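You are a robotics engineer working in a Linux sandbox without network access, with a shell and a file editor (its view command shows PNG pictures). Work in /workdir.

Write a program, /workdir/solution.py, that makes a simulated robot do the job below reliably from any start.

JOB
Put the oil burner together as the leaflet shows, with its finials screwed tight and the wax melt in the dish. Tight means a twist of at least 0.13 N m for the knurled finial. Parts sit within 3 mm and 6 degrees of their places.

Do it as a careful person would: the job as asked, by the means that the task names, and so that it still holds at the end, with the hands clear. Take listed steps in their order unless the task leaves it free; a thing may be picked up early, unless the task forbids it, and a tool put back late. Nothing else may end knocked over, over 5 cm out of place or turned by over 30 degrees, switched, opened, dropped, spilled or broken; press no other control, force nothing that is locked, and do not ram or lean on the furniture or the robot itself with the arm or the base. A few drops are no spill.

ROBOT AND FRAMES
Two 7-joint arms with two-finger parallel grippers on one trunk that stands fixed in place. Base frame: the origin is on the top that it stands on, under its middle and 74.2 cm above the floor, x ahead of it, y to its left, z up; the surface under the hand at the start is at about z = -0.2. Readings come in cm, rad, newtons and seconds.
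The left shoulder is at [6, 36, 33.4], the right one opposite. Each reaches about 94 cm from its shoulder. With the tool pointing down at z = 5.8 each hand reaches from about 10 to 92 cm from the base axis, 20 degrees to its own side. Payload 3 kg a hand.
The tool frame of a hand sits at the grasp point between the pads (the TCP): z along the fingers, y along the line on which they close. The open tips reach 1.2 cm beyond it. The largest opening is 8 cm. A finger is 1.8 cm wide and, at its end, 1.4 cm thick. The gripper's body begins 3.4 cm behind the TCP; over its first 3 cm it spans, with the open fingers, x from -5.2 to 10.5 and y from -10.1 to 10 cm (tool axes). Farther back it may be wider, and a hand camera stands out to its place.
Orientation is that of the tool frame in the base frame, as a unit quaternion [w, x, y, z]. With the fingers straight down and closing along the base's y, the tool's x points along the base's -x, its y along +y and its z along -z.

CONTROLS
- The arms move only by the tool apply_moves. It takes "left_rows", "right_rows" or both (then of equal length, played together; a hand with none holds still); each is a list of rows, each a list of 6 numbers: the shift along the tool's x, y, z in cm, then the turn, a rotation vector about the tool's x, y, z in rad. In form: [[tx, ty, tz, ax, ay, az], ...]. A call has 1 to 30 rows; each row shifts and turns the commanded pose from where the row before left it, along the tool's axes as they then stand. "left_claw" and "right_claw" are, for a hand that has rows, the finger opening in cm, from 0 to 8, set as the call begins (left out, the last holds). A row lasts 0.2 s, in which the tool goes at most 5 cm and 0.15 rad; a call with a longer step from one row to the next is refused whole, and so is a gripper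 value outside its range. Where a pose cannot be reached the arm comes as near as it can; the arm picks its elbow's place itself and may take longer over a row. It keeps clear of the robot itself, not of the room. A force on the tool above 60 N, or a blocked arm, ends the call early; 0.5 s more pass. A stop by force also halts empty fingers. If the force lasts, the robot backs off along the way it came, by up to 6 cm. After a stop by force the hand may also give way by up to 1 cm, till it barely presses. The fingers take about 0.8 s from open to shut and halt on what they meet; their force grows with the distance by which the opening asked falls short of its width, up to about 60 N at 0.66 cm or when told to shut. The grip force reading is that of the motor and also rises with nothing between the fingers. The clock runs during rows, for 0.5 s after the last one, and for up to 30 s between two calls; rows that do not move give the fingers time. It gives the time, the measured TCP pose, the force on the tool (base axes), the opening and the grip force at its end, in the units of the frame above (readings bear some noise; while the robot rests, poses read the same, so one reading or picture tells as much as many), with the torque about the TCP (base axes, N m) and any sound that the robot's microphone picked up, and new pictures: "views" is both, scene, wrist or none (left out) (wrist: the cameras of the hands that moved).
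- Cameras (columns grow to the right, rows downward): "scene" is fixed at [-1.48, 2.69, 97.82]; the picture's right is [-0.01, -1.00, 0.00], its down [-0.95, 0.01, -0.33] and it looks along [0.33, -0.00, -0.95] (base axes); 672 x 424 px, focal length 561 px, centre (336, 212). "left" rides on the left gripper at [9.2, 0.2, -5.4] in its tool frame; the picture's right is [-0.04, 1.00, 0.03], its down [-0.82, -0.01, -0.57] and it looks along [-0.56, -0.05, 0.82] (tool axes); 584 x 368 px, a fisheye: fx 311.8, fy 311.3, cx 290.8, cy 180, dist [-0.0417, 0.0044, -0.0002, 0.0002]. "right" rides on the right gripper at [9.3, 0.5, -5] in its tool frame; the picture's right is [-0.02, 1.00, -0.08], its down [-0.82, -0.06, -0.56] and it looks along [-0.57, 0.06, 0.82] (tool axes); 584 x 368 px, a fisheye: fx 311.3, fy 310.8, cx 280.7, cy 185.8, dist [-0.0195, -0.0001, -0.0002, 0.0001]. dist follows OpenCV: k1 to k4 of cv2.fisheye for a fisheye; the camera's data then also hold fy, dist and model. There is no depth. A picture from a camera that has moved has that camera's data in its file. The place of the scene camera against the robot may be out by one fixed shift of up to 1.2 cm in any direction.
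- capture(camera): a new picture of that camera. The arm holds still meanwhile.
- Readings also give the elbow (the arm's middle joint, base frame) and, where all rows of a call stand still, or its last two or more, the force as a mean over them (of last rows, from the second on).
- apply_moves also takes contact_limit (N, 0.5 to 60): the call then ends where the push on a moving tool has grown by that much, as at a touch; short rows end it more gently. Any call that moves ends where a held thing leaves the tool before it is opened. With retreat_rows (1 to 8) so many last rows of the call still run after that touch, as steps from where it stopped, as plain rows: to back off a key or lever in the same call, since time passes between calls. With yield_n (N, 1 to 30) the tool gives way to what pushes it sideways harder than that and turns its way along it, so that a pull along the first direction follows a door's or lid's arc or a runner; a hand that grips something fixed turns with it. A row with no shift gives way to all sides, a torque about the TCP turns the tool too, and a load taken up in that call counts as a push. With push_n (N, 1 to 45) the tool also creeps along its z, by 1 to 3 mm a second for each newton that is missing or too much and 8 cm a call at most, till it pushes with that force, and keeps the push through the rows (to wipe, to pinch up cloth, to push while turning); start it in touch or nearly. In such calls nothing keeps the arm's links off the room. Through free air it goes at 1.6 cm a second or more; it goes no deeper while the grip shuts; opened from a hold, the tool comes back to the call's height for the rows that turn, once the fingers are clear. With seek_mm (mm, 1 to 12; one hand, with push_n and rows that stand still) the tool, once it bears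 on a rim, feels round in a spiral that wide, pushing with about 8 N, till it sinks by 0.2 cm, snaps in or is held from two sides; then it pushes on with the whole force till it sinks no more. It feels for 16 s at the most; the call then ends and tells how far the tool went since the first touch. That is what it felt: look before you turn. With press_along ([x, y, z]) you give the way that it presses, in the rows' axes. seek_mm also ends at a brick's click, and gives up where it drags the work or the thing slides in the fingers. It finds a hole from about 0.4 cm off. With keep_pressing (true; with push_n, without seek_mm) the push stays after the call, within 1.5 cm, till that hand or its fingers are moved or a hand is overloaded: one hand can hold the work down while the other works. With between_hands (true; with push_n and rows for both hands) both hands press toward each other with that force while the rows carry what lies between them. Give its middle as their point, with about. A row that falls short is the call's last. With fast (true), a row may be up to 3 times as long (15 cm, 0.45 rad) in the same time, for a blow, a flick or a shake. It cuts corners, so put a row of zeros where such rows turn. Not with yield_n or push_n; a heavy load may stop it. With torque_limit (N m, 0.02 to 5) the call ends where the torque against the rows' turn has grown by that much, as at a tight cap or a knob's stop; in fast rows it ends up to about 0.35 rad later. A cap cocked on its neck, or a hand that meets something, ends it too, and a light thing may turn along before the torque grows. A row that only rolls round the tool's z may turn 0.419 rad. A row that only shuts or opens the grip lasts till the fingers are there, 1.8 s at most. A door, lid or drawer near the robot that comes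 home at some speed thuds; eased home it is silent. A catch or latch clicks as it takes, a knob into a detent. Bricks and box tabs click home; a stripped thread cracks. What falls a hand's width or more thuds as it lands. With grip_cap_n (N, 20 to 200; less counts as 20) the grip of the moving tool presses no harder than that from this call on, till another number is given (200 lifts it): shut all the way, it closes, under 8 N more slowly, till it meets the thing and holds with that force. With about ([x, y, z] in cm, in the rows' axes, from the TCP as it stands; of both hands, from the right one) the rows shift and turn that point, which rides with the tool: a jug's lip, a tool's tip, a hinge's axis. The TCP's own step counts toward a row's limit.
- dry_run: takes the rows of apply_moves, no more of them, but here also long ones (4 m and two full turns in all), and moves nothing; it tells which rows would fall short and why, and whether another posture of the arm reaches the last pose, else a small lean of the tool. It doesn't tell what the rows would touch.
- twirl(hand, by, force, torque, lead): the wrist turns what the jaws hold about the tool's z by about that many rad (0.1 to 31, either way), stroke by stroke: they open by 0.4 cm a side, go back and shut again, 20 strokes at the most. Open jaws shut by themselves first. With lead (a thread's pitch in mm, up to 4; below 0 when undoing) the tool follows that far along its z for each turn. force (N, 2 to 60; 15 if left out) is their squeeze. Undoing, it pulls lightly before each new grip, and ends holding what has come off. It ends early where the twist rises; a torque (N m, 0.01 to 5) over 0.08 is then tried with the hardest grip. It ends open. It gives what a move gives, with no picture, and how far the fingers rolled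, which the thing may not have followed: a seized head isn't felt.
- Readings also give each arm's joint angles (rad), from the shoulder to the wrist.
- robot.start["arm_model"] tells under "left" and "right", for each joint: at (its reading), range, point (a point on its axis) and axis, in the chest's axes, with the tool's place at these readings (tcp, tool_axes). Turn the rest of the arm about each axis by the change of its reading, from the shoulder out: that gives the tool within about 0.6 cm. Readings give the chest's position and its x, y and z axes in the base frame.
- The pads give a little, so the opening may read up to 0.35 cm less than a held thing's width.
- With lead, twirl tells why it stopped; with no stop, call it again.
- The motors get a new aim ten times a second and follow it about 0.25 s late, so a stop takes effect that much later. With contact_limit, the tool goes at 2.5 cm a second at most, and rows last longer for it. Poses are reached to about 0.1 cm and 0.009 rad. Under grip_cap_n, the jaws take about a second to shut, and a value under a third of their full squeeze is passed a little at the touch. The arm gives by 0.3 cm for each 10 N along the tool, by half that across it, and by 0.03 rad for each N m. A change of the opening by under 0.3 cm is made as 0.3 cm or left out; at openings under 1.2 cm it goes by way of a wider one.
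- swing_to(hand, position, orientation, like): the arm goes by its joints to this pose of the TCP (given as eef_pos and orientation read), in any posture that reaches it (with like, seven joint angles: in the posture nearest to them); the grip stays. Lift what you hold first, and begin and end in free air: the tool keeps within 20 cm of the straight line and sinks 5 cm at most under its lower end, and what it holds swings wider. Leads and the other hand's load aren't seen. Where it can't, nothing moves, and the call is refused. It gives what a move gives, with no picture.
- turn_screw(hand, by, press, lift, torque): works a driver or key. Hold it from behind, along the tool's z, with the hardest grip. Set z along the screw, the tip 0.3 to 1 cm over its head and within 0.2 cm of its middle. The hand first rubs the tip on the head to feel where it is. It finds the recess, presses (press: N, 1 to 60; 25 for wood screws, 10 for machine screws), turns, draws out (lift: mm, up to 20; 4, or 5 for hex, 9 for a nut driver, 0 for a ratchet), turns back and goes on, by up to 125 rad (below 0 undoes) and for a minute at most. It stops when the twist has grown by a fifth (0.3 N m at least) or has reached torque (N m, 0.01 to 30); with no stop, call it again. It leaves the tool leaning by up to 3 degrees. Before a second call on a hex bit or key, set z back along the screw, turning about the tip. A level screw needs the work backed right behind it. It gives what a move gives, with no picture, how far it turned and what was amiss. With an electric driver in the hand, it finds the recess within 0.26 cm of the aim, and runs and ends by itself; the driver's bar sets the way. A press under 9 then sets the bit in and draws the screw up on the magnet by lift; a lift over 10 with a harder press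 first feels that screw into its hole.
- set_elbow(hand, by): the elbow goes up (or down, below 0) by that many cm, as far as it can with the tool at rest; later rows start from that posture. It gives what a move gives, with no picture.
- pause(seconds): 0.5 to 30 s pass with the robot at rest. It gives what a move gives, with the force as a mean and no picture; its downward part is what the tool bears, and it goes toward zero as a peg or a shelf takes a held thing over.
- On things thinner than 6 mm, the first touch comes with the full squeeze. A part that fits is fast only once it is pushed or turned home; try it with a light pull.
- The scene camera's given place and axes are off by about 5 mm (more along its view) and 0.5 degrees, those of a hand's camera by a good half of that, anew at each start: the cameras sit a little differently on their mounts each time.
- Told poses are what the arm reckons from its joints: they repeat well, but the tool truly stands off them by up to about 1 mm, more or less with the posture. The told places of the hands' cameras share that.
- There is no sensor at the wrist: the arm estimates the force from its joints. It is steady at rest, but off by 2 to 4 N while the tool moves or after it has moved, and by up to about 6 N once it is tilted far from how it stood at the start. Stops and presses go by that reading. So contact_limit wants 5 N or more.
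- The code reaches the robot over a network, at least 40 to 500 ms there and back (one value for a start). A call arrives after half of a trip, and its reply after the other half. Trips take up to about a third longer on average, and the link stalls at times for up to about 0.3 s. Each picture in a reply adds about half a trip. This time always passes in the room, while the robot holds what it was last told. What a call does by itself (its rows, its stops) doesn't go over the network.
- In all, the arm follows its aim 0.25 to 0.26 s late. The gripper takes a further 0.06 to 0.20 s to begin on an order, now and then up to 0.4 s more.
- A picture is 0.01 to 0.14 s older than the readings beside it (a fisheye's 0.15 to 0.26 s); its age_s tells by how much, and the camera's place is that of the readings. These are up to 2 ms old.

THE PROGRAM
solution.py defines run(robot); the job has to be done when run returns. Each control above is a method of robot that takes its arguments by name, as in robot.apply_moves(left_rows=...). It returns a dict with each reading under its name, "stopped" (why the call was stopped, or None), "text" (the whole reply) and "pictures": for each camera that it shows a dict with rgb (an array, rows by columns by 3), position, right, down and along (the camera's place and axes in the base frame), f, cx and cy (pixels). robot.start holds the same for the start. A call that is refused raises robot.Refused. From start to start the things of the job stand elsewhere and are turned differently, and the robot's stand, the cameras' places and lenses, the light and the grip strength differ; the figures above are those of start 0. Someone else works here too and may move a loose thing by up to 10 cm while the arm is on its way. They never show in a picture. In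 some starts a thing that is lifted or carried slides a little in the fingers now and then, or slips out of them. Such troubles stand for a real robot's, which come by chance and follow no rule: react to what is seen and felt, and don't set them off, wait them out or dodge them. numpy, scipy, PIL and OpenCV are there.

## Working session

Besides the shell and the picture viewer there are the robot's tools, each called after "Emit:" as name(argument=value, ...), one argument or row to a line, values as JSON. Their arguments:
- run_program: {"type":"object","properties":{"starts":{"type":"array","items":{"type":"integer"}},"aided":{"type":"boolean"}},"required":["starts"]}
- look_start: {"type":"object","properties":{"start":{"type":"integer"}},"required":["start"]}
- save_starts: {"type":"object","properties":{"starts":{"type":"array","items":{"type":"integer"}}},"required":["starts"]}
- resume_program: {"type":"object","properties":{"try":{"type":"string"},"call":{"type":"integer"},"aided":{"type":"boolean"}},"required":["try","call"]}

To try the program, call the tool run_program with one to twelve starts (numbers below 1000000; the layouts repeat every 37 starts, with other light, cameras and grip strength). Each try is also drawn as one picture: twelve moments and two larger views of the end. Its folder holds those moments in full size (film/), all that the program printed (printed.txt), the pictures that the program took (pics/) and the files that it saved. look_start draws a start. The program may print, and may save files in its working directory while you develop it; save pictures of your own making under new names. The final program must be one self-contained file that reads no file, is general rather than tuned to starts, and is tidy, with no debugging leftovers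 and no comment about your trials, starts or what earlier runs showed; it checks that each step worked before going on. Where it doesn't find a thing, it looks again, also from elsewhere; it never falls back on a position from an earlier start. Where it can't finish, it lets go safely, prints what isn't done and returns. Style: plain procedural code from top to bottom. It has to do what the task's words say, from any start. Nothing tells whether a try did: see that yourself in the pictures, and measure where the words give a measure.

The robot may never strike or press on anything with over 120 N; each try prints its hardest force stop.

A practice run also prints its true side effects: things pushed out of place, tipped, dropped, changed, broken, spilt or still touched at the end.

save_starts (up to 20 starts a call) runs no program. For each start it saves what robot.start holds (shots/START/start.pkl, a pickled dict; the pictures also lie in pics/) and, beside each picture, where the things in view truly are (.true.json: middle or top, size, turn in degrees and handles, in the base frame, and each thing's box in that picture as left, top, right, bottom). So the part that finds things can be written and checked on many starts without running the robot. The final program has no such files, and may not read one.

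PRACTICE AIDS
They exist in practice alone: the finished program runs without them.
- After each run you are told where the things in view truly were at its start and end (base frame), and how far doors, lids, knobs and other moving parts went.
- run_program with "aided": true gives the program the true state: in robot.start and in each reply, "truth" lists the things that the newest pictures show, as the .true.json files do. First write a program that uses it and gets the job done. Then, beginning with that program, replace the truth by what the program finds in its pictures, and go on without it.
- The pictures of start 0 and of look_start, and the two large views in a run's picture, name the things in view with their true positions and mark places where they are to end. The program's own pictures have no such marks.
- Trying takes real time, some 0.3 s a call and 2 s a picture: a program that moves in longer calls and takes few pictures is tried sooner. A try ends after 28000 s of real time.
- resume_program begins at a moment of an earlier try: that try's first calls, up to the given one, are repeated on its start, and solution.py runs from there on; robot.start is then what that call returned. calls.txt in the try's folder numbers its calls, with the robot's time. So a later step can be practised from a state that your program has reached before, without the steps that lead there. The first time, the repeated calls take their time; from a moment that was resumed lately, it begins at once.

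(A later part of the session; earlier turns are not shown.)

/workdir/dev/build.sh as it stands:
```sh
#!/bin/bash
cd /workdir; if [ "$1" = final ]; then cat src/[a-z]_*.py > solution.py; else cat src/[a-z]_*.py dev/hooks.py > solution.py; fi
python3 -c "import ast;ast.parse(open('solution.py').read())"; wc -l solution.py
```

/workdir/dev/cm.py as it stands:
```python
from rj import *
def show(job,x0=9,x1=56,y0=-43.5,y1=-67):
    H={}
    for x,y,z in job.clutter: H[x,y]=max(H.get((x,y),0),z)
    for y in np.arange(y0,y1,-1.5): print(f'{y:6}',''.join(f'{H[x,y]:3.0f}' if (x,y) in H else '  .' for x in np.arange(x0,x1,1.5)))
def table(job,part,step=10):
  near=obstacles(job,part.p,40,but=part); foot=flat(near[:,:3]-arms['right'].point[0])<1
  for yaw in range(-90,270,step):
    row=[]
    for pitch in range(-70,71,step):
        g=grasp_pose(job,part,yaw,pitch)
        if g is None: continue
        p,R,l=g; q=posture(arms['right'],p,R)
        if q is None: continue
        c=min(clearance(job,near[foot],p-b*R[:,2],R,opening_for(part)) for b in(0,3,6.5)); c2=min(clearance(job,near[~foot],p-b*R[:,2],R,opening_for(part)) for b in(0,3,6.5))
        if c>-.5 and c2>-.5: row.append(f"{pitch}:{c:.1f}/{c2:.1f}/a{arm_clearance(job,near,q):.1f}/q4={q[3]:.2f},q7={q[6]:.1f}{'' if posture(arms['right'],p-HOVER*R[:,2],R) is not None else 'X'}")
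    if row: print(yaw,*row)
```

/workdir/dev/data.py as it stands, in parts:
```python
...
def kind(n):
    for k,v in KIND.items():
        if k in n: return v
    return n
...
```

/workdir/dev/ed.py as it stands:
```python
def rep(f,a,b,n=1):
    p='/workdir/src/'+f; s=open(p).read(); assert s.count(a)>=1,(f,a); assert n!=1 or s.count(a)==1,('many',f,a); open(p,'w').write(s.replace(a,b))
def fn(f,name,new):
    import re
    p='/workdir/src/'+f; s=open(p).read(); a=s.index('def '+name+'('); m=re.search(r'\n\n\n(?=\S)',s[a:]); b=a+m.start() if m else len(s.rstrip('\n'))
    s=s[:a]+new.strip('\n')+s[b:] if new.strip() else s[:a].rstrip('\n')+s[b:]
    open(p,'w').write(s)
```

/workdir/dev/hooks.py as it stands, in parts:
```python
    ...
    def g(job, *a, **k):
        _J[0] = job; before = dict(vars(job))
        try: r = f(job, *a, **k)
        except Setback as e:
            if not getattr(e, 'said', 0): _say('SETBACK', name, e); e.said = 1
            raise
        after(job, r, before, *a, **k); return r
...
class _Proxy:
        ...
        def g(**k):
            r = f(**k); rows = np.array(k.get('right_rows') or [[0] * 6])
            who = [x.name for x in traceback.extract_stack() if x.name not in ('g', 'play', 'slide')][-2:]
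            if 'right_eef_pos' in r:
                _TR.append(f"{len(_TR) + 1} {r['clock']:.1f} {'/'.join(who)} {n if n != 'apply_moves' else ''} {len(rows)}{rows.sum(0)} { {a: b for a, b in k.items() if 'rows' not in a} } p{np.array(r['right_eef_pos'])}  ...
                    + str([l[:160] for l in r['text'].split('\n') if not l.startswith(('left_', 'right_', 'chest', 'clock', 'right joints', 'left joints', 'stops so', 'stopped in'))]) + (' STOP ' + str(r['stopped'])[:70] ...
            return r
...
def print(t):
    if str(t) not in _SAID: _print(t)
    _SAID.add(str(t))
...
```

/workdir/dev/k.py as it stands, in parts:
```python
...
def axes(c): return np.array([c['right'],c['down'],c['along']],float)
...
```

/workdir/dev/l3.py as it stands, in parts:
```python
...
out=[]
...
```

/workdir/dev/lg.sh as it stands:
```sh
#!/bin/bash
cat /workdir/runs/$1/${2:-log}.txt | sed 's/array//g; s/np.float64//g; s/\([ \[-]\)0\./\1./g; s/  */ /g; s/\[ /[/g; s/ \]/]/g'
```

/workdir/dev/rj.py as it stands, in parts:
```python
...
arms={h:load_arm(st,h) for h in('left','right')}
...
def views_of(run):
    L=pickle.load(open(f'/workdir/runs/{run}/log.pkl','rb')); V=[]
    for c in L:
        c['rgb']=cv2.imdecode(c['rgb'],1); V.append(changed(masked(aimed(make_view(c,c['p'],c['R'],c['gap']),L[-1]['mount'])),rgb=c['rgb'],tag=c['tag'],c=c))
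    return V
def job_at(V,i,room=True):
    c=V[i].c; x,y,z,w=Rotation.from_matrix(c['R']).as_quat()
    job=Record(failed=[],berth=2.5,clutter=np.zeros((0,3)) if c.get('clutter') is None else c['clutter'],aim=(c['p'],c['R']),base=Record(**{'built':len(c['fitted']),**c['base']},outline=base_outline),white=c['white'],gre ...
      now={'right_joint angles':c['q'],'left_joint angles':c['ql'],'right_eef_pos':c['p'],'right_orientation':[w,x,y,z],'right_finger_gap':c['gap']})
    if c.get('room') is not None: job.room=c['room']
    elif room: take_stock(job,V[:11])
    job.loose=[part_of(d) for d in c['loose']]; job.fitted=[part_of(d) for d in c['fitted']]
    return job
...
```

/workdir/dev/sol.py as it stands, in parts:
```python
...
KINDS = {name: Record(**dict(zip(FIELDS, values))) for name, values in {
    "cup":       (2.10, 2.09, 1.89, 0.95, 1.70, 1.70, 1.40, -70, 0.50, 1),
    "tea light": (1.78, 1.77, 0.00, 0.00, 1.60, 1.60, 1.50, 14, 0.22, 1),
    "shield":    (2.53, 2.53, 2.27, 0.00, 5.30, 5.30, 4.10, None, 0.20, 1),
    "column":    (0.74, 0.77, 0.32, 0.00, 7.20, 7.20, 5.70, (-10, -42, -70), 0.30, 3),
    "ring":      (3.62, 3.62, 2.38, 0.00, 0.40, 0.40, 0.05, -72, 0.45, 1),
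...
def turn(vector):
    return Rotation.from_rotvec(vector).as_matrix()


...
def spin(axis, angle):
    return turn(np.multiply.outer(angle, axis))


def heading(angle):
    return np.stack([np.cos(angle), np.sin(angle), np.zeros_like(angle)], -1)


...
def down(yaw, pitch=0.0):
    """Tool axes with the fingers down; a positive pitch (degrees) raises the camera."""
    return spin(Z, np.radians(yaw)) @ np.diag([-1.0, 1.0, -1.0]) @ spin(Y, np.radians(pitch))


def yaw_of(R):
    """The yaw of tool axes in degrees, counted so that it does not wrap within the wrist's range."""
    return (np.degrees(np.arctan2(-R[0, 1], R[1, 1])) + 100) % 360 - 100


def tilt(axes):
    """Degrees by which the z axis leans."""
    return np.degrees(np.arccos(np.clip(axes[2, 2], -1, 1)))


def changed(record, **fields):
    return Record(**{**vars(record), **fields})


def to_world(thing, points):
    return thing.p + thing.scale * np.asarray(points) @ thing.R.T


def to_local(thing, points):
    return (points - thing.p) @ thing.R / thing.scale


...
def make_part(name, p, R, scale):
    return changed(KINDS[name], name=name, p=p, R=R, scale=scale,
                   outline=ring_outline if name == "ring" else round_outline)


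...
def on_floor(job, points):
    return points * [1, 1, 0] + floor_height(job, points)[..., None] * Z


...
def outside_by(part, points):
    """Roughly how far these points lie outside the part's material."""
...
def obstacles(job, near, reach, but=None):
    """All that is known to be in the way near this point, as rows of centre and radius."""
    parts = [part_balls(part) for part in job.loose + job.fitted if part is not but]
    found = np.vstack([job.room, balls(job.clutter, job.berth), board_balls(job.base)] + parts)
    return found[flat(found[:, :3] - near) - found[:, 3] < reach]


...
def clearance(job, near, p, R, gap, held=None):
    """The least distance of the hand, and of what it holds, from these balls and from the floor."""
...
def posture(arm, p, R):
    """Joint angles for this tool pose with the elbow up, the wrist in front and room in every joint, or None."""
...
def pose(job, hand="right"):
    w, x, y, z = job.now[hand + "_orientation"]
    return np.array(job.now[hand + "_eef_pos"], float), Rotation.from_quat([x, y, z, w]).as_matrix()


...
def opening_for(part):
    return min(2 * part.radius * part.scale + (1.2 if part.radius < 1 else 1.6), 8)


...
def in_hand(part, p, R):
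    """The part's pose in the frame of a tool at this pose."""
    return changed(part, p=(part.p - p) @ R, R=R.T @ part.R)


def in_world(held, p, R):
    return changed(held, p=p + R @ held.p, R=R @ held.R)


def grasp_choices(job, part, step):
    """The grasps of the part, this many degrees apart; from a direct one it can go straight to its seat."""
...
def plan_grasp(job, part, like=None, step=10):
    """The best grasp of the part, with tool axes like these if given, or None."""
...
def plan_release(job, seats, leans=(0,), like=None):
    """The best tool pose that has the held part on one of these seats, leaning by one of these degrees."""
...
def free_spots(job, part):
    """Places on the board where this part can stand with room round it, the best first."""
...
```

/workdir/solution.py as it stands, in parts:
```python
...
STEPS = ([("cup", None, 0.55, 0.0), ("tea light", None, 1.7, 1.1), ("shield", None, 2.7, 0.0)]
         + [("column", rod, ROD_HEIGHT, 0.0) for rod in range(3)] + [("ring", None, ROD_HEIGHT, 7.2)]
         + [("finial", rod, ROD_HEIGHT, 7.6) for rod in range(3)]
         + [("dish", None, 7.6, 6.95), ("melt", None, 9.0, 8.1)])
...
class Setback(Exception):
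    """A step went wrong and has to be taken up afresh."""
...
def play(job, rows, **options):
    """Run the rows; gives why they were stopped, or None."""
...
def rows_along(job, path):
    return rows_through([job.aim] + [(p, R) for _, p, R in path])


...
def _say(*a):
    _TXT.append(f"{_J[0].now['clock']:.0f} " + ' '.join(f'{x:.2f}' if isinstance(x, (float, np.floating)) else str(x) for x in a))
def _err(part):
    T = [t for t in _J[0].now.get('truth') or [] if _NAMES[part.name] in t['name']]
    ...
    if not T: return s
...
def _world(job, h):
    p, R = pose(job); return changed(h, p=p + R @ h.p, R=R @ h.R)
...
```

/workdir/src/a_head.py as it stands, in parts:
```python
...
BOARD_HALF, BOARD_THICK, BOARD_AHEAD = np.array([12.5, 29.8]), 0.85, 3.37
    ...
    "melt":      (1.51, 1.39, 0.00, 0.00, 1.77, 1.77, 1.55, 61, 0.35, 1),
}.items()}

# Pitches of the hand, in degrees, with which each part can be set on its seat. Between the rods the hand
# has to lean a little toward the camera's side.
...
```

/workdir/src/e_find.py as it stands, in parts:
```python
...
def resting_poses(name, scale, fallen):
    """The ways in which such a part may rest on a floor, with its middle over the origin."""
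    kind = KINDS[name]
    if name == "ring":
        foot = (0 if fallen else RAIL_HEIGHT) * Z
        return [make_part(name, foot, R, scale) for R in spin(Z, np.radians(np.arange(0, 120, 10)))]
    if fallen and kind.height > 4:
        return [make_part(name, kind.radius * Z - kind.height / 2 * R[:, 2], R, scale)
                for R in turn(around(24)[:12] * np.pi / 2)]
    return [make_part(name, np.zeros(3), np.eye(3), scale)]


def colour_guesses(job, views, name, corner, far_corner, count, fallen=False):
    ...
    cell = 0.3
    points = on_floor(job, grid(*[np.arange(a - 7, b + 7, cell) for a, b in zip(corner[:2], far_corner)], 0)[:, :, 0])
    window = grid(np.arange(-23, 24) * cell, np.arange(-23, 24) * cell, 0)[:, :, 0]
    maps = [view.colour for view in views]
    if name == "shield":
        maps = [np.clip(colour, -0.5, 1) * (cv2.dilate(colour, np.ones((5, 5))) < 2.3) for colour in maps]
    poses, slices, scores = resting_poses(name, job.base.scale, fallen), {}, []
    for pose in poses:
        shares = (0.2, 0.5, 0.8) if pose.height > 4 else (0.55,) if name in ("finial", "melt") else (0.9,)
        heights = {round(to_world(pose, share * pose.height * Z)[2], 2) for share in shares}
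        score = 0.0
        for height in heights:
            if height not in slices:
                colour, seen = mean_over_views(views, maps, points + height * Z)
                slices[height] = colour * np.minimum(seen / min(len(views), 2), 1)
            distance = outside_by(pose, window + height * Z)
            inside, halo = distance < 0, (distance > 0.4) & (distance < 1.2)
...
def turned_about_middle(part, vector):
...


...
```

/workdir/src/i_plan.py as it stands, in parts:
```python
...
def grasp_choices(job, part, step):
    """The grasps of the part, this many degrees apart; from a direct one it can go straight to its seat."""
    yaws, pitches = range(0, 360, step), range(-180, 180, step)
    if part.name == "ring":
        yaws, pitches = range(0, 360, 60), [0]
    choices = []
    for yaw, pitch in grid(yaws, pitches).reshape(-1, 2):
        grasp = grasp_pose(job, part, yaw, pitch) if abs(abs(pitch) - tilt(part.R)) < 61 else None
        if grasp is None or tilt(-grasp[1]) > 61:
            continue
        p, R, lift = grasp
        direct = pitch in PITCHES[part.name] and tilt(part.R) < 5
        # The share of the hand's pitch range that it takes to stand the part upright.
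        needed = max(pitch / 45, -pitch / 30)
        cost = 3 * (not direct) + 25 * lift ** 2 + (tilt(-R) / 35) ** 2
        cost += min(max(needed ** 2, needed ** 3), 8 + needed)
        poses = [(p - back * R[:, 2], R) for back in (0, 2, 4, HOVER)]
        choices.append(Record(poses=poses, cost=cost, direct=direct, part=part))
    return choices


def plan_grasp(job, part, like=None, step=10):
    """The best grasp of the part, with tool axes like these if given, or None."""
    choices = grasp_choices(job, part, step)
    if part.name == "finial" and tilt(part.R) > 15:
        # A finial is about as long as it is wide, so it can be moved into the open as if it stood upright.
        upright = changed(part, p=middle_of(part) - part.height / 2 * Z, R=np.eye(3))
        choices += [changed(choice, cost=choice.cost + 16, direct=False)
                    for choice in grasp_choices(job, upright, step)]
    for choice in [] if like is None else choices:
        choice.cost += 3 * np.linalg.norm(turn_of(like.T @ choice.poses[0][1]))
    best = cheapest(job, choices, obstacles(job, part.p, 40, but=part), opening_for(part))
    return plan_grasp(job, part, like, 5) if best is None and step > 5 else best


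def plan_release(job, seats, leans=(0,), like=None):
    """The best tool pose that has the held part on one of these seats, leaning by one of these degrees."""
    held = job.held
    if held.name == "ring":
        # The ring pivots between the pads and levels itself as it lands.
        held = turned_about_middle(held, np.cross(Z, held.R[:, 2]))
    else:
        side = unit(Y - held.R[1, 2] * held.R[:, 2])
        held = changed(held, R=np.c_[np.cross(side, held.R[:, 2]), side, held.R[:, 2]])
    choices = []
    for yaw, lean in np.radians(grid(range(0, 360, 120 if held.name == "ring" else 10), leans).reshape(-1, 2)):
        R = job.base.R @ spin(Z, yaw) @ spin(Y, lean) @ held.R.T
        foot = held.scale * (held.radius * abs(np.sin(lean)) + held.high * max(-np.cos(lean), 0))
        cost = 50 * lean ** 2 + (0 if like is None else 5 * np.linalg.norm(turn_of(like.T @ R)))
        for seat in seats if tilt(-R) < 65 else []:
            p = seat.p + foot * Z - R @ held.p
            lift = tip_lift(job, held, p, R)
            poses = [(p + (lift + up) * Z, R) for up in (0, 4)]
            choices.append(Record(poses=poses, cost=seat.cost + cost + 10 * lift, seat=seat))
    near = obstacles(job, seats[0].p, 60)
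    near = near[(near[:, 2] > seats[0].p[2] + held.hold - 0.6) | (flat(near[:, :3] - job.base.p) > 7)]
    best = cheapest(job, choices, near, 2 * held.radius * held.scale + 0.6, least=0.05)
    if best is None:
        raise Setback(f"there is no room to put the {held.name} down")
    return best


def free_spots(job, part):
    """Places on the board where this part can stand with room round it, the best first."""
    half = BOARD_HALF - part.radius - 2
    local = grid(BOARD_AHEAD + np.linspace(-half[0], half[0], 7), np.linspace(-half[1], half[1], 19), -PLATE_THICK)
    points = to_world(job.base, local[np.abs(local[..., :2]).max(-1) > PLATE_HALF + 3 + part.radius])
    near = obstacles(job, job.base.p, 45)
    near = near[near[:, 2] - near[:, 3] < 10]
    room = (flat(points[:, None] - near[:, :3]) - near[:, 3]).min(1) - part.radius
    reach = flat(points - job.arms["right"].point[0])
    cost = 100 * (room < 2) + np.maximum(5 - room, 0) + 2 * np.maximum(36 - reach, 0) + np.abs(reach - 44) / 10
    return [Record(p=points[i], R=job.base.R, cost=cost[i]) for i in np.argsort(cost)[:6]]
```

```bash
cd /workdir/dev; ./lg.sh 030_start135 | awk '$1>=440 && $1<=545' | cut -c1-150; cat > x.py <<'EOF'
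from cm import *
V=views_of('030_start135')
for clock in (506,543,859):
    i=[k for k,v in enumerate(V) if v.c['clock']<=clock+1][-1]; job=job_at(V,i); part=[p for p in job.loose if p.name=='column'][0]
    print(i,part.p,part.R[:,2])
    near=obstacles(job,part.p,40,but=part)
    for c in sorted(grasp_choices(job,part,10),key=lambda c:c.cost)[:12]:
        p,R=c.poses[0]; q=posture(arms['right'],p,R); q2=posture(arms['right'],*c.poses[-1])
        print('  %.1f yaw %.0f tilt %.0f room %.1f'%(c.cost,yaw_of(R),tilt(-R),min(clearance(job,near,*x,opening_for(part)) for x in c.poses)),R[:,2],q,q2 is not None)
EOF
python3 x.py | cut -c1-200 | head -60
```

```text
456 sight #58 column[26.98 9.18 1.] t90 c0.90 e0.68 err[-.02 -.02 .] T90
469 sight #59 column[26.98 9.12 .96] t90 c0.85 e0.76 err[-.02 -.08 -.04] T90
469 GRASP column[26.98 9.18 1.04] t90 c0.91 e0.72 err[-.02 -.02 .04] T90 direct False room .87 tilt 10.36 cost 15.96
478 held 1.36 column[27.04 9.17 1.03] t90 c0.91 e0.72 err[.04 -.03 .03] T90
487 grip #60 [.08 -.02 -.11] [-. -.02 -.] column[39.98 -14.31 5.2] t90 c0.71 e0.73 err[-.02 -.01 .1] T90
493 stop [38.04 -15.35 1.75] [-2.3, .2, 1.0] ['contact_limit'] []
493 lower .00
496 ASIDE column[39.92 -14.4 1.13] t90 c0.71 e0.73 err[.02 . .13] T90
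502 sight #61 column[39.93 -14.48 1.13] t90 c0.88 e0.66 err[.03 -.08 .13] T90
506 sight #62 column[39.87 -14.48 1.13] t90 c0.90 e0.64 err[-.03 -.08 .13] T90
506 GRASP column[39.92 -14.48 1.13] t90 c0.91 e0.63 err[.02 -.08 .13] T90 direct False room 1.50 tilt 9.97 cost 10.02
513 held 1.36 column[39.94 -14.55 1.14] t90 c0.91 e0.63 err[.04 -.05 .14] T90
520 grip #63 [. -. -.07] [-. -1.02 -.] column[44.99 -28.25 5.02] t91 c0.52 e0.61 err[-.01 -.05 .12] T90
527 stop [45.25 -30.46 1.87] [-2.5, -2.2, 1.1] ['contact_limit'] []
527 lower .10
530 ASIDE column[45. -28.31 1.11] t90 c0.52 e0.61 err[. -.01 .11] T90
539 sight #64 column[44.95 -28.27 1.11] t90 c0.80 e0.65 err[-.05 .03 .11] T90
543 sight #65 column[45. -28.28 1.11] t90 c0.90 e0.66 err[. .02 .11] T90
543 GRASP column[44.98 -28.28 1.11] t90 c0.88 e0.62 err[-.02 .02 .11] T90 direct False room 1.45 tilt 10.20 cost 14.10
62 [ 43.15 -12.88   1.13] [-0.89 -0.45  0.  ]
  6.8 yaw 26 tilt 30 room 1.4 [ 0.45  0.22 -0.87] None False
  7.2 yaw 26 tilt 40 room -0.7 [ 0.57  0.29 -0.77] None False
  7.2 yaw 26 tilt 20 room 2.6 [ 0.31  0.15 -0.94] None True
  8.0 yaw 26 tilt 50 room -2.8 [ 0.69  0.34 -0.64] None False
  8.7 yaw 26 tilt 10 room 3.1 [ 0.15  0.08 -0.98] [ 0.62  0.39 -0.01  2.81  0.09 -0.23  0.06] True
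  8.8 yaw 26 tilt 60 room -4.8 [ 0.77  0.39 -0.5 ] None False
  9.6 yaw 206 tilt 50 room 0.5 [ 0.69  0.34 -0.64] None False
  10.4 yaw 206 tilt 40 room 1.6 [ 0.57  0.29 -0.77] None False
  11.0 yaw 26 tilt 0 room 3.2 [-0. -0. -1.] [ 0.57  0.35 -0.    2.73  0.    0.07  0.1 ] True
  12.4 yaw 206 tilt 30 room 2.2 [ 0.45  0.22 -0.87] None False
  12.8 yaw 26 tilt 10 room 3.4 [-0.08  0.16 -0.98] [ 0.62  0.35  0.04  2.65  0.97  0.19 -0.76] True
  12.8 yaw 27 tilt 10 room 1.9 [ 0.08 -0.16 -0.98] [ 0.59  0.34 -0.07  2.66 -0.78  0.21  0.83] True
65 [ 44.48 -24.71   1.12] [ 0.13 -0.99 -0.  ]
  5.8 yaw 98 tilt 41 room -3.0 [ 0.05  0.66 -0.75] [ 0.03  0.43 -0.08  2.52  1.39  0.77 -3.12] True
  6.1 yaw 98 tilt 30 room -3.0 [-0.07  0.5  -0.86] [ 0.03  0.4   0.01  2.52  1.13  0.58 -2.73] True
  6.2 yaw 98 tilt 32 room -1.4 [ 0.08  0.52 -0.85] [-0.2   0.4   0.24  2.56  1.39  0.46 -3.07] True
  6.2 yaw 98 tilt 32 room -3.6 [-0.22  0.48 -0.85] [-0.12  0.43  0.12  2.47  0.8   0.65 -2.4 ] True
  7.1 yaw 98 tilt 20 room -0.5 [-0.05  0.34 -0.94] [ 0.09  0.38  0.04  2.56  1.05  0.39 -2.59] True
  7.2 yaw 98 tilt 22 room 0.6 [ 0.12  0.36 -0.92] [-0.36  0.43  0.51  2.58  1.4   0.16 -3.02] True
  7.2 yaw 98 tilt 22 room -3.6 [-0.21  0.32 -0.92] [-0.05  0.4   0.12  2.52  0.63  0.51 -2.2 ] True
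  7.6 yaw 98 tilt 40 room -3.3 [-0.09  0.64 -0.76] [-0.23  0.44  0.17  2.49  1.08  0.71 -2.78] True
  7.9 yaw 97 tilt 36 room 0.3 [ 0.23  0.54 -0.81] [-1.13  0.83  0.66  2.65 -1.09 -0.16 -1.34] True
  8.0 yaw 98 tilt 36 room -5.8 [-0.36  0.46 -0.81] [-0.01  0.47 -0.    2.38  0.66  0.84 -2.2 ] True
  8.5 yaw 98 tilt 50 room -3.9 [-0.1   0.76 -0.64] [-0.14  0.5  -0.    2.42  1.13  0.96 -2.88] True
  8.5 yaw 97 tilt 44 room -1.2 [ 0.17  0.67 -0.72] [-0.82  0.55  0.72  2.57  1.37  0.43 -3.36] True
97 [ 43.18 -12.87   1.03] [-0.24 -0.97  0.  ]
  7.7 yaw 76 tilt 20 room 2.2 [ 0.08  0.33 -0.94] [-0.21  0.53  0.31  2.67 -0.91 -0.23 -0.38] True
  7.8 yaw 76 tilt 30 room 1.4 [ 0.12  0.48 -0.87] [-0.23  0.62  0.23  2.65 -1.08 -0.43 -0.33] True
  8.5 yaw 76 tilt 40 room -0.7 [ 0.15  0.62 -0.77] [-0.54  0.78  0.42  2.66 -1.05 -0.47 -0.57] False
  8.7 yaw 76 tilt 10 room 2.7 [ 0.04  0.17 -0.99] [ 0.8   0.41 -0.19  2.57  1.38  0.19 -2.06] True
  9.5 yaw 76 tilt 50 room -2.8 [ 0.18  0.74 -0.64] None False
  10.5 yaw 76 tilt 60 room -4.8 [ 0.21  0.84 -0.5 ] None False
  11.0 yaw 76 tilt 0 room 2.3 [ 0. -0. -1.] [ 0.46  0.37 -0.    2.67 -0.02  0.1  -0.86] True
  11.1 yaw 256 tilt 50 room 0.5 [ 0.18  0.74 -0.64] None False
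  11.8 yaw 256 tilt 40 room 1.8 [ 0.15  0.62 -0.77] None False
  13.3 yaw 76 tilt 10 room 1.9 [-0.04 -0.17 -0.98] [ 0.54  0.38 -0.08  2.59 -0.36  0.31 -0.52] True
  13.4 yaw 256 tilt 30 room 3.0 [ 0.12  0.48 -0.87] None True
  13.8 yaw 256 tilt 10 room 2.7 [ 0.04  0.17 -0.99] [ 0.66  0.4  -0.05  2.58  1.32  0.13  1.11] True
```

```bash
cd /workdir/dev && cat > u1.py <<'EOF'
from cm import *
name=sys.argv[1]; rng=np.random.default_rng(1); out=[]
for run,i in (('030_start135',48),('030_start133',32),('030_start144',36)):
    V=views_of(run)
    for k in range(int(sys.argv[2])):
        job=job_at(V,i); job.held=None; job.loose=[p for p in job.loose if p.name!=name]
        while 1:
            a=rng.uniform(0,6.28); R=turn(heading(a)*np.pi/2); kind=KINDS[name]
            part=make_part(name,on_floor(job,to_world(job.base,[rng.uniform(-8,15),rng.uniform(-28,28),0]))+kind.radius*Z-kind.height/2*R[:,2],R,job.base.scale)
            ob=obstacles(job,part.p,20)
            if (outside_by(part,ob[:,:3])-ob[:,3]).min()>0.2 and np.abs(to_local(job.base,to_world(part,np.outer([0,.5,1],kind.height*Z)))[:,:2]).max(1).min()>7+kind.radius: break
        s=''
        for n in range(5):
            job.loose.append(part); g=plan_grasp(job,part); job.loose.pop()
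            if g is None: s+='X'; break
            job.held=in_hand(g.part,*g.poses[0])
            tips_at = np.degrees(np.arctan2(2 * job.held.radius, job.held.height))
            leans = [lean for lean in range(-35, 36, 5) if abs(lean) < 0.85 * tips_at] + [-90, 90, -120, 120, 180]
            try: r=plan_release(job, free_spots(job, job.held), leans)
            except Setback: s+='R'; break
            part=in_world(job.held,*r.poses[0]); job.held=None
            if tilt(part.R)<45: s+='U'; break
            s+='l'
        out.append(s)
print(*out)
EOF
python3 -c "import load"; time (python3 u1.py column 10 & python3 u1.py shield 6; wait)
```

```text
U U U U U U U U U U U U U U lU U U U
lllll X U lllll llU llU lllll llU llU X lU llU lU lllll lU lllll lllll llU llU lU lllll lllll lU lU X llU lllll lllll lU X
real	0m39.709s
user	0m49.534s
sys	0m2.375s
```

```bash
cd /workdir/dev && cat > e1.py <<'EOF'
from ed import *
rep('i_plan.py','''    choices = grasp_choices(job, part, step)
''','''    choices = grasp_choices(job, part, step)
    if part.name in TUBES and tilt(part.R) > 45:
        choices += grasp_choices(job, turned_about_middle(part, np.pi * part.R[:, 0]), step)
''')
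rep('i_plan.py','''        R = job.base.R @ spin(Z, yaw) @ spin(Y, lean) @ held.R.T
        foot = held.scale * (held.radius * abs(np.sin(lean)) + held.high * max(-np.cos(lean), 0))
''','''        axes = job.base.R @ spin(Z, yaw) @ spin(Y, lean)
        R, lies = axes @ held.R.T, held.name in TUBES and abs(lean) > 1
        foot = held.scale * (held.radius * abs(np.sin(lean)) + held.high * max(-np.cos(lean), 0)) * Z
        foot -= lies * held.height / 2 * axes[:, 2]
''')
rep('i_plan.py','p = seat.p + foot * Z - R @ held.p','p = seat.p + foot - R @ held.p')
rep('i_plan.py','''            choices.append(Record(poses=poses, cost=seat.cost + cost + 10 * lift, seat=seat))
''','''            choices.append(Record(poses=poses, cost=seat.cost + cost + 10 * lift, seat=seat))
            if lies:
                # Better still if the hand can then come at it aslant, as it must to stand it up.
                aslant = p + 0.3 * Z, down(np.degrees(yaw) + 180 * (lean > 0), -30)
                choices.append(changed(choices[-1], poses=poses + [aslant], cost=choices[-1].cost - 10))
''')
rep('i_plan.py','''    half = BOARD_HALF - part.radius - 2
''','''    size = max(part.radius, part.height / 2)
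    half = BOARD_HALF - size - 2
''')
rep('i_plan.py','PLATE_HALF + 3 + part.radius])','PLATE_HALF + 3 + size])')
rep('i_plan.py','near[:, 3]).min(1) - part.radius','near[:, 3]).min(1) - size')
rep('i_plan.py','where this part can stand with','where this part can stand or lie with')
rep('j_task.py','''    leans = [lean for lean in range(-35, 36, 5) if abs(lean) < 0.85 * tips_at] + [-90, 90, -120, 120, 180]
''','''    leans = [lean for lean in range(-35, 36, 5) if abs(lean) < 0.85 * tips_at] + [-90, 90]
    leans += [] if job.held.name in TUBES else [-120, 120, 180]
''')
rep('a_head.py','''}.items()}
''','''}.items()}
TUBES = ("shield", "column")  # these are alike at both ends, and may fall over
''')
rep('e_find.py','if fallen and kind.height > 4:','if fallen and name in TUBES:')
rep('e_find.py','if pose.height > 4 else','if name in TUBES else')
EOF
python3 e1.py; sed -i 's/ + \[-90, 90, -120, 120, 180\]/ + [-90, 90]+([] if name in TUBES else [-120,120,180])/; s/if g is None: s+=.X.; break/if g is None: s+="X%s"%np.r_[to_local(job.base,middle_of(part))[:2],part.R[:2,2]].round(1); break/' u1.py; python3 -c "import load"; time (python3 u1.py column 10 & python3 u1.py shield 6; wait)
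```

```text
U U U U U U U U U U U U U U U U U U
lllll X[ 9.3  2.1  0.2 -1. ] llU lllll llU lllU lllll lU lllll llU lU lU lU llU lU U lU lU lU lU lllll lllll lllll lU X[ 14.3 -12.    0.    1. ] lU U lllll lU lU
real	0m38.409s
user	0m50.296s
sys	0m2.151s
```

```bash
cd /workdir/dev && sed "s/            s+='l'/            s+='l'; print(k,n,'cost %.1f room %.1f tilt %.0f heldz'%(g.cost,g.room,tilt(-g.poses[0][1])),in_hand(g.part,*g.poses[0]).R[:,2],'rel %.1f'%r.cost,len(r.poses),middle_of(part),part.R[:,2])/" u1.py > x.py; python3 x.py column 2 | cut -c1-200 | head -30
```

```text
0 0 cost 11.6 room 0.7 tilt 21 heldz [ 0.94 -0.   -0.34] rel 114.4 3 [ 41.08 -19.84   1.  ] [ 0.92 -0.4   0.  ]
0 1 cost 8.5 room 1.5 tilt 20 heldz [ 0.94  0.   -0.34] rel 114.4 3 [ 41.08 -19.84   1.  ] [ 0.92 -0.4   0.  ]
0 2 cost 8.5 room 1.5 tilt 20 heldz [ 0.94  0.   -0.34] rel 114.4 3 [ 41.08 -19.84   1.  ] [ 0.92 -0.4   0.  ]
0 3 cost 8.5 room 1.5 tilt 20 heldz [ 0.94  0.   -0.34] rel 114.4 3 [ 41.08 -19.84   1.  ] [ 0.92 -0.4   0.  ]
0 4 cost 8.5 room 1.5 tilt 20 heldz [ 0.94  0.   -0.34] rel 114.4 3 [ 41.08 -19.84   1.  ] [ 0.92 -0.4   0.  ]
0 0 cost 9.3 room 1.5 tilt 10 heldz [ 0.98  0.   -0.17] rel 115.8 3 [ 42.91 -27.77   0.6 ] [ 0.99 -0.11  0.  ]
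1 0 cost 19.6 room 0.6 tilt 20 heldz [0.94 0.   0.34] rel 117.6 3 [ 42.92 -27.74   0.6 ] [ 0.8  -0.59  0.  ]
1 1 cost 8.4 room 1.5 tilt 20 heldz [ 0.94  0.   -0.34] rel 115.8 3 [ 42.91 -27.77   0.6 ] [ 0.99 -0.11  0.  ]
1 2 cost 8.3 room 1.5 tilt 20 heldz [ 0.94  0.   -0.34] rel 115.8 3 [ 42.91 -27.77   0.6 ] [ 0.99 -0.11  0.  ]
1 3 cost 8.3 room 1.5 tilt 20 heldz [ 0.94  0.   -0.34] rel 115.8 3 [ 42.91 -27.77   0.6 ] [ 0.99 -0.11  0.  ]
1 4 cost 8.3 room 1.5 tilt 20 heldz [ 0.94  0.   -0.34] rel 115.8 3 [ 42.91 -27.77   0.6 ] [ 0.99 -0.11  0.  ]
0 0 cost 9.0 room 1.5 tilt 20 heldz [ 0.94 -0.   -0.34] rel 120.7 3 [ 40.18 -31.82   0.91] [ 0.84 -0.54  0.  ]
0 1 cost 8.1 room 1.5 tilt 20 heldz [ 0.94 -0.   -0.34] rel 120.7 3 [ 40.18 -31.82   0.91] [ 0.84 -0.54  0.  ]
lllll X[ 9.3  2.1  0.2 -1. ] lU lllll llU X[ 8.7  2.3 -0.2 -1. ]
```

```bash
cd /workdir/dev && cat > e1.py <<'EOF'
from ed import *
rep('i_plan.py','''        cost += min(max(needed ** 2, needed ** 3), 8 + needed)
''','''        cost += min(max(needed ** 2, needed ** 3), 8 + needed) + 8 * (part.name == "column" and needed > 1.5)
''')
EOF
python3 e1.py; python3 -c "import load"; (python3 u1.py column 10 & python3 x.py column 4 | cut -c1-200 | head -30 ; wait)
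```

```text
0 0 cost 19.6 room 0.7 tilt 21 heldz [ 0.94 -0.   -0.34] rel 114.4 3 [ 41.08 -19.84   1.  ] [ 0.92 -0.4   0.  ]
2 0 cost 18.5 room 1.5 tilt 10 heldz [ 0.98  0.   -0.17] rel 114.4 3 [ 40.78 -17.17   1.  ] [ 0.83 -0.55  0.  ]
3 0 cost 25.8 room 1.0 tilt 20 heldz [0.94 0.   0.34] rel 116.2 3 [ 41.08 -19.84   1.  ] [ 0.92 -0.4   0.  ]
1 0 cost 17.5 room 1.0 tilt 20 heldz [ 0.94 -0.   -0.34] rel 115.8 3 [ 42.91 -27.77   0.6 ] [ 0.99 -0.11  0.  ]
2 0 cost 18.5 room 1.3 tilt 11 heldz [ 0.98 -0.   -0.17] rel 115.8 3 [ 42.91 -27.77   0.6 ] [ 0.99 -0.11  0.  ]
1 0 cost 22.4 room 1.0 tilt 10 heldz [ 0.98 -0.    0.17] rel 121.9 3 [ 40.18 -31.82   0.91] [ 0.84 -0.54  0.  ]
2 0 cost 19.7 room 1.5 tilt 1 heldz [ 1. -0. -0.] rel 121.2 3 [ 40.18 -31.82   0.91] [ 0.84 -0.54  0.  ]
3 0 cost 18.4 room 1.5 tilt 10 heldz [ 0.98  0.   -0.17] rel 120.7 3 [ 40.18 -31.82   0.91] [ 0.84 -0.54  0.  ]
lU X[ 9.3  2.1  0.2 -1. ] lU lU U lU lU U U lU lU lU
lU X[ 9.3  2.1  0.2 -1. ] lU lU lU lU lU U lU lU lU lU U lU U U lU U lU lU U U U U X[ 14.3 -12.    0.    1. ] lU U lU lU lU
```

```bash
cd /workdir/dev && cat slips.sh; bash slips.sh '029_*' | cut -c1-170; bash slips.sh '030_*' | cut -c1-170
```

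```text
for d in ../runs/$1; do awk -v r=${d##*/} -v d=$d '/slipped out/{t=$1; n=$5; cmd="awk \x27$2>" t-0.51 " {print $3; exit}\x27 " d "/trace.txt"; cmd|getline w; close(cmd); k=1} /GRASP|SEAT.*True/{if(k&&$0~n){m=$0; sub(/^[^\[]*\[/,"[",m); sub(/ c0.*\] T/," T",m); print r,t,n,w,"->",$1-t,$2,m; k=0}}' $d/log.txt; done | sed "s/\([ \[-]\)0\./\1./g; s/  */ /g; s/_start/s/; s/ direct.*//" | cut -c1-100
029s125 381 ring travel/follow -> 50 GRASP [39.67 30.34 1.99] t0 T0
029s125 952 dish travel/follow -> 53 GRASP [ 30.97 -22.8 .97] t0 T0
029s128 306 column fetch/draw_back -> 54 GRASP [24.18 27.37 4.16] t0 T0
030s135 309 column travel/follow -> 62 GRASP [19.95 21.45 3.85] t0 T0
030s135 555 column travel/follow -> 51 GRASP [ 46.07 -27.02 1. ] t90 T90
030s135 737 column fetch/draw_back -> 50 GRASP [ 47.03 -12.01 .74] t100 T101
030s135 902 column try_step/fetch -> 50 GRASP [ 44.17 -22.37 1. ] t90 T90
030s135 1251 finial try_step/fetch -> 45 GRASP [ 40.21 -34.12 .48] t0 T0
030s138 1133 dish fetch/draw_back -> 47 GRASP [ 31.07 -31.09 .18] t0 T0
030s139 299 column fetch/draw_back -> 50 GRASP [18.48 25.58 3.83] t0 T0
030s139 403 column travel/follow -> 48 GRASP [36.57 12.89 1.1 ] t91 T90
030s142 254 column fetch/draw_back -> 43 GRASP [26.63 25.71 3.66] t0 T0
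030s143 304 column fetch/draw_back -> 52 GRASP [26.21 36.35 1.01] t90 T90
```

```bash
cd /workdir/dev && cat > inject.py <<'EOF'

# ---- DEV fault injection: open the fingers early in a carry
STEPS_ALL = STEPS
_DROPS = {'column': 4, 'shield': 1}
_UNTIL = 7
_follow = follow
def follow(job, path):
    if job.held is not None and _DROPS.get(job.held.name) and tilt(_world(job, job.held).R) < 20:
        rng = np.random.default_rng(int(job.now['clock'] * 1000))
        _DROPS[job.held.name] -= 1
        n = int(rng.uniform(0, 0.55) * len(path))
        if n: _follow(job, path[:n])
        _say('INJECT', _err(_world(job, job.held)))
        play(job, rows_along(job, path[n:n + 3]), right_claw=float(job.now['right_finger_gap'] + 1.0))
    _follow(job, path)
_do_step = do_step
def do_step(job, step):
    if len(job.fitted) >= _UNTIL: raise Setback('enough')
    _do_step(job, step)
EOF
./build.sh; cat inject.py >> ../solution.py
```

```text
1730 solution.py
```

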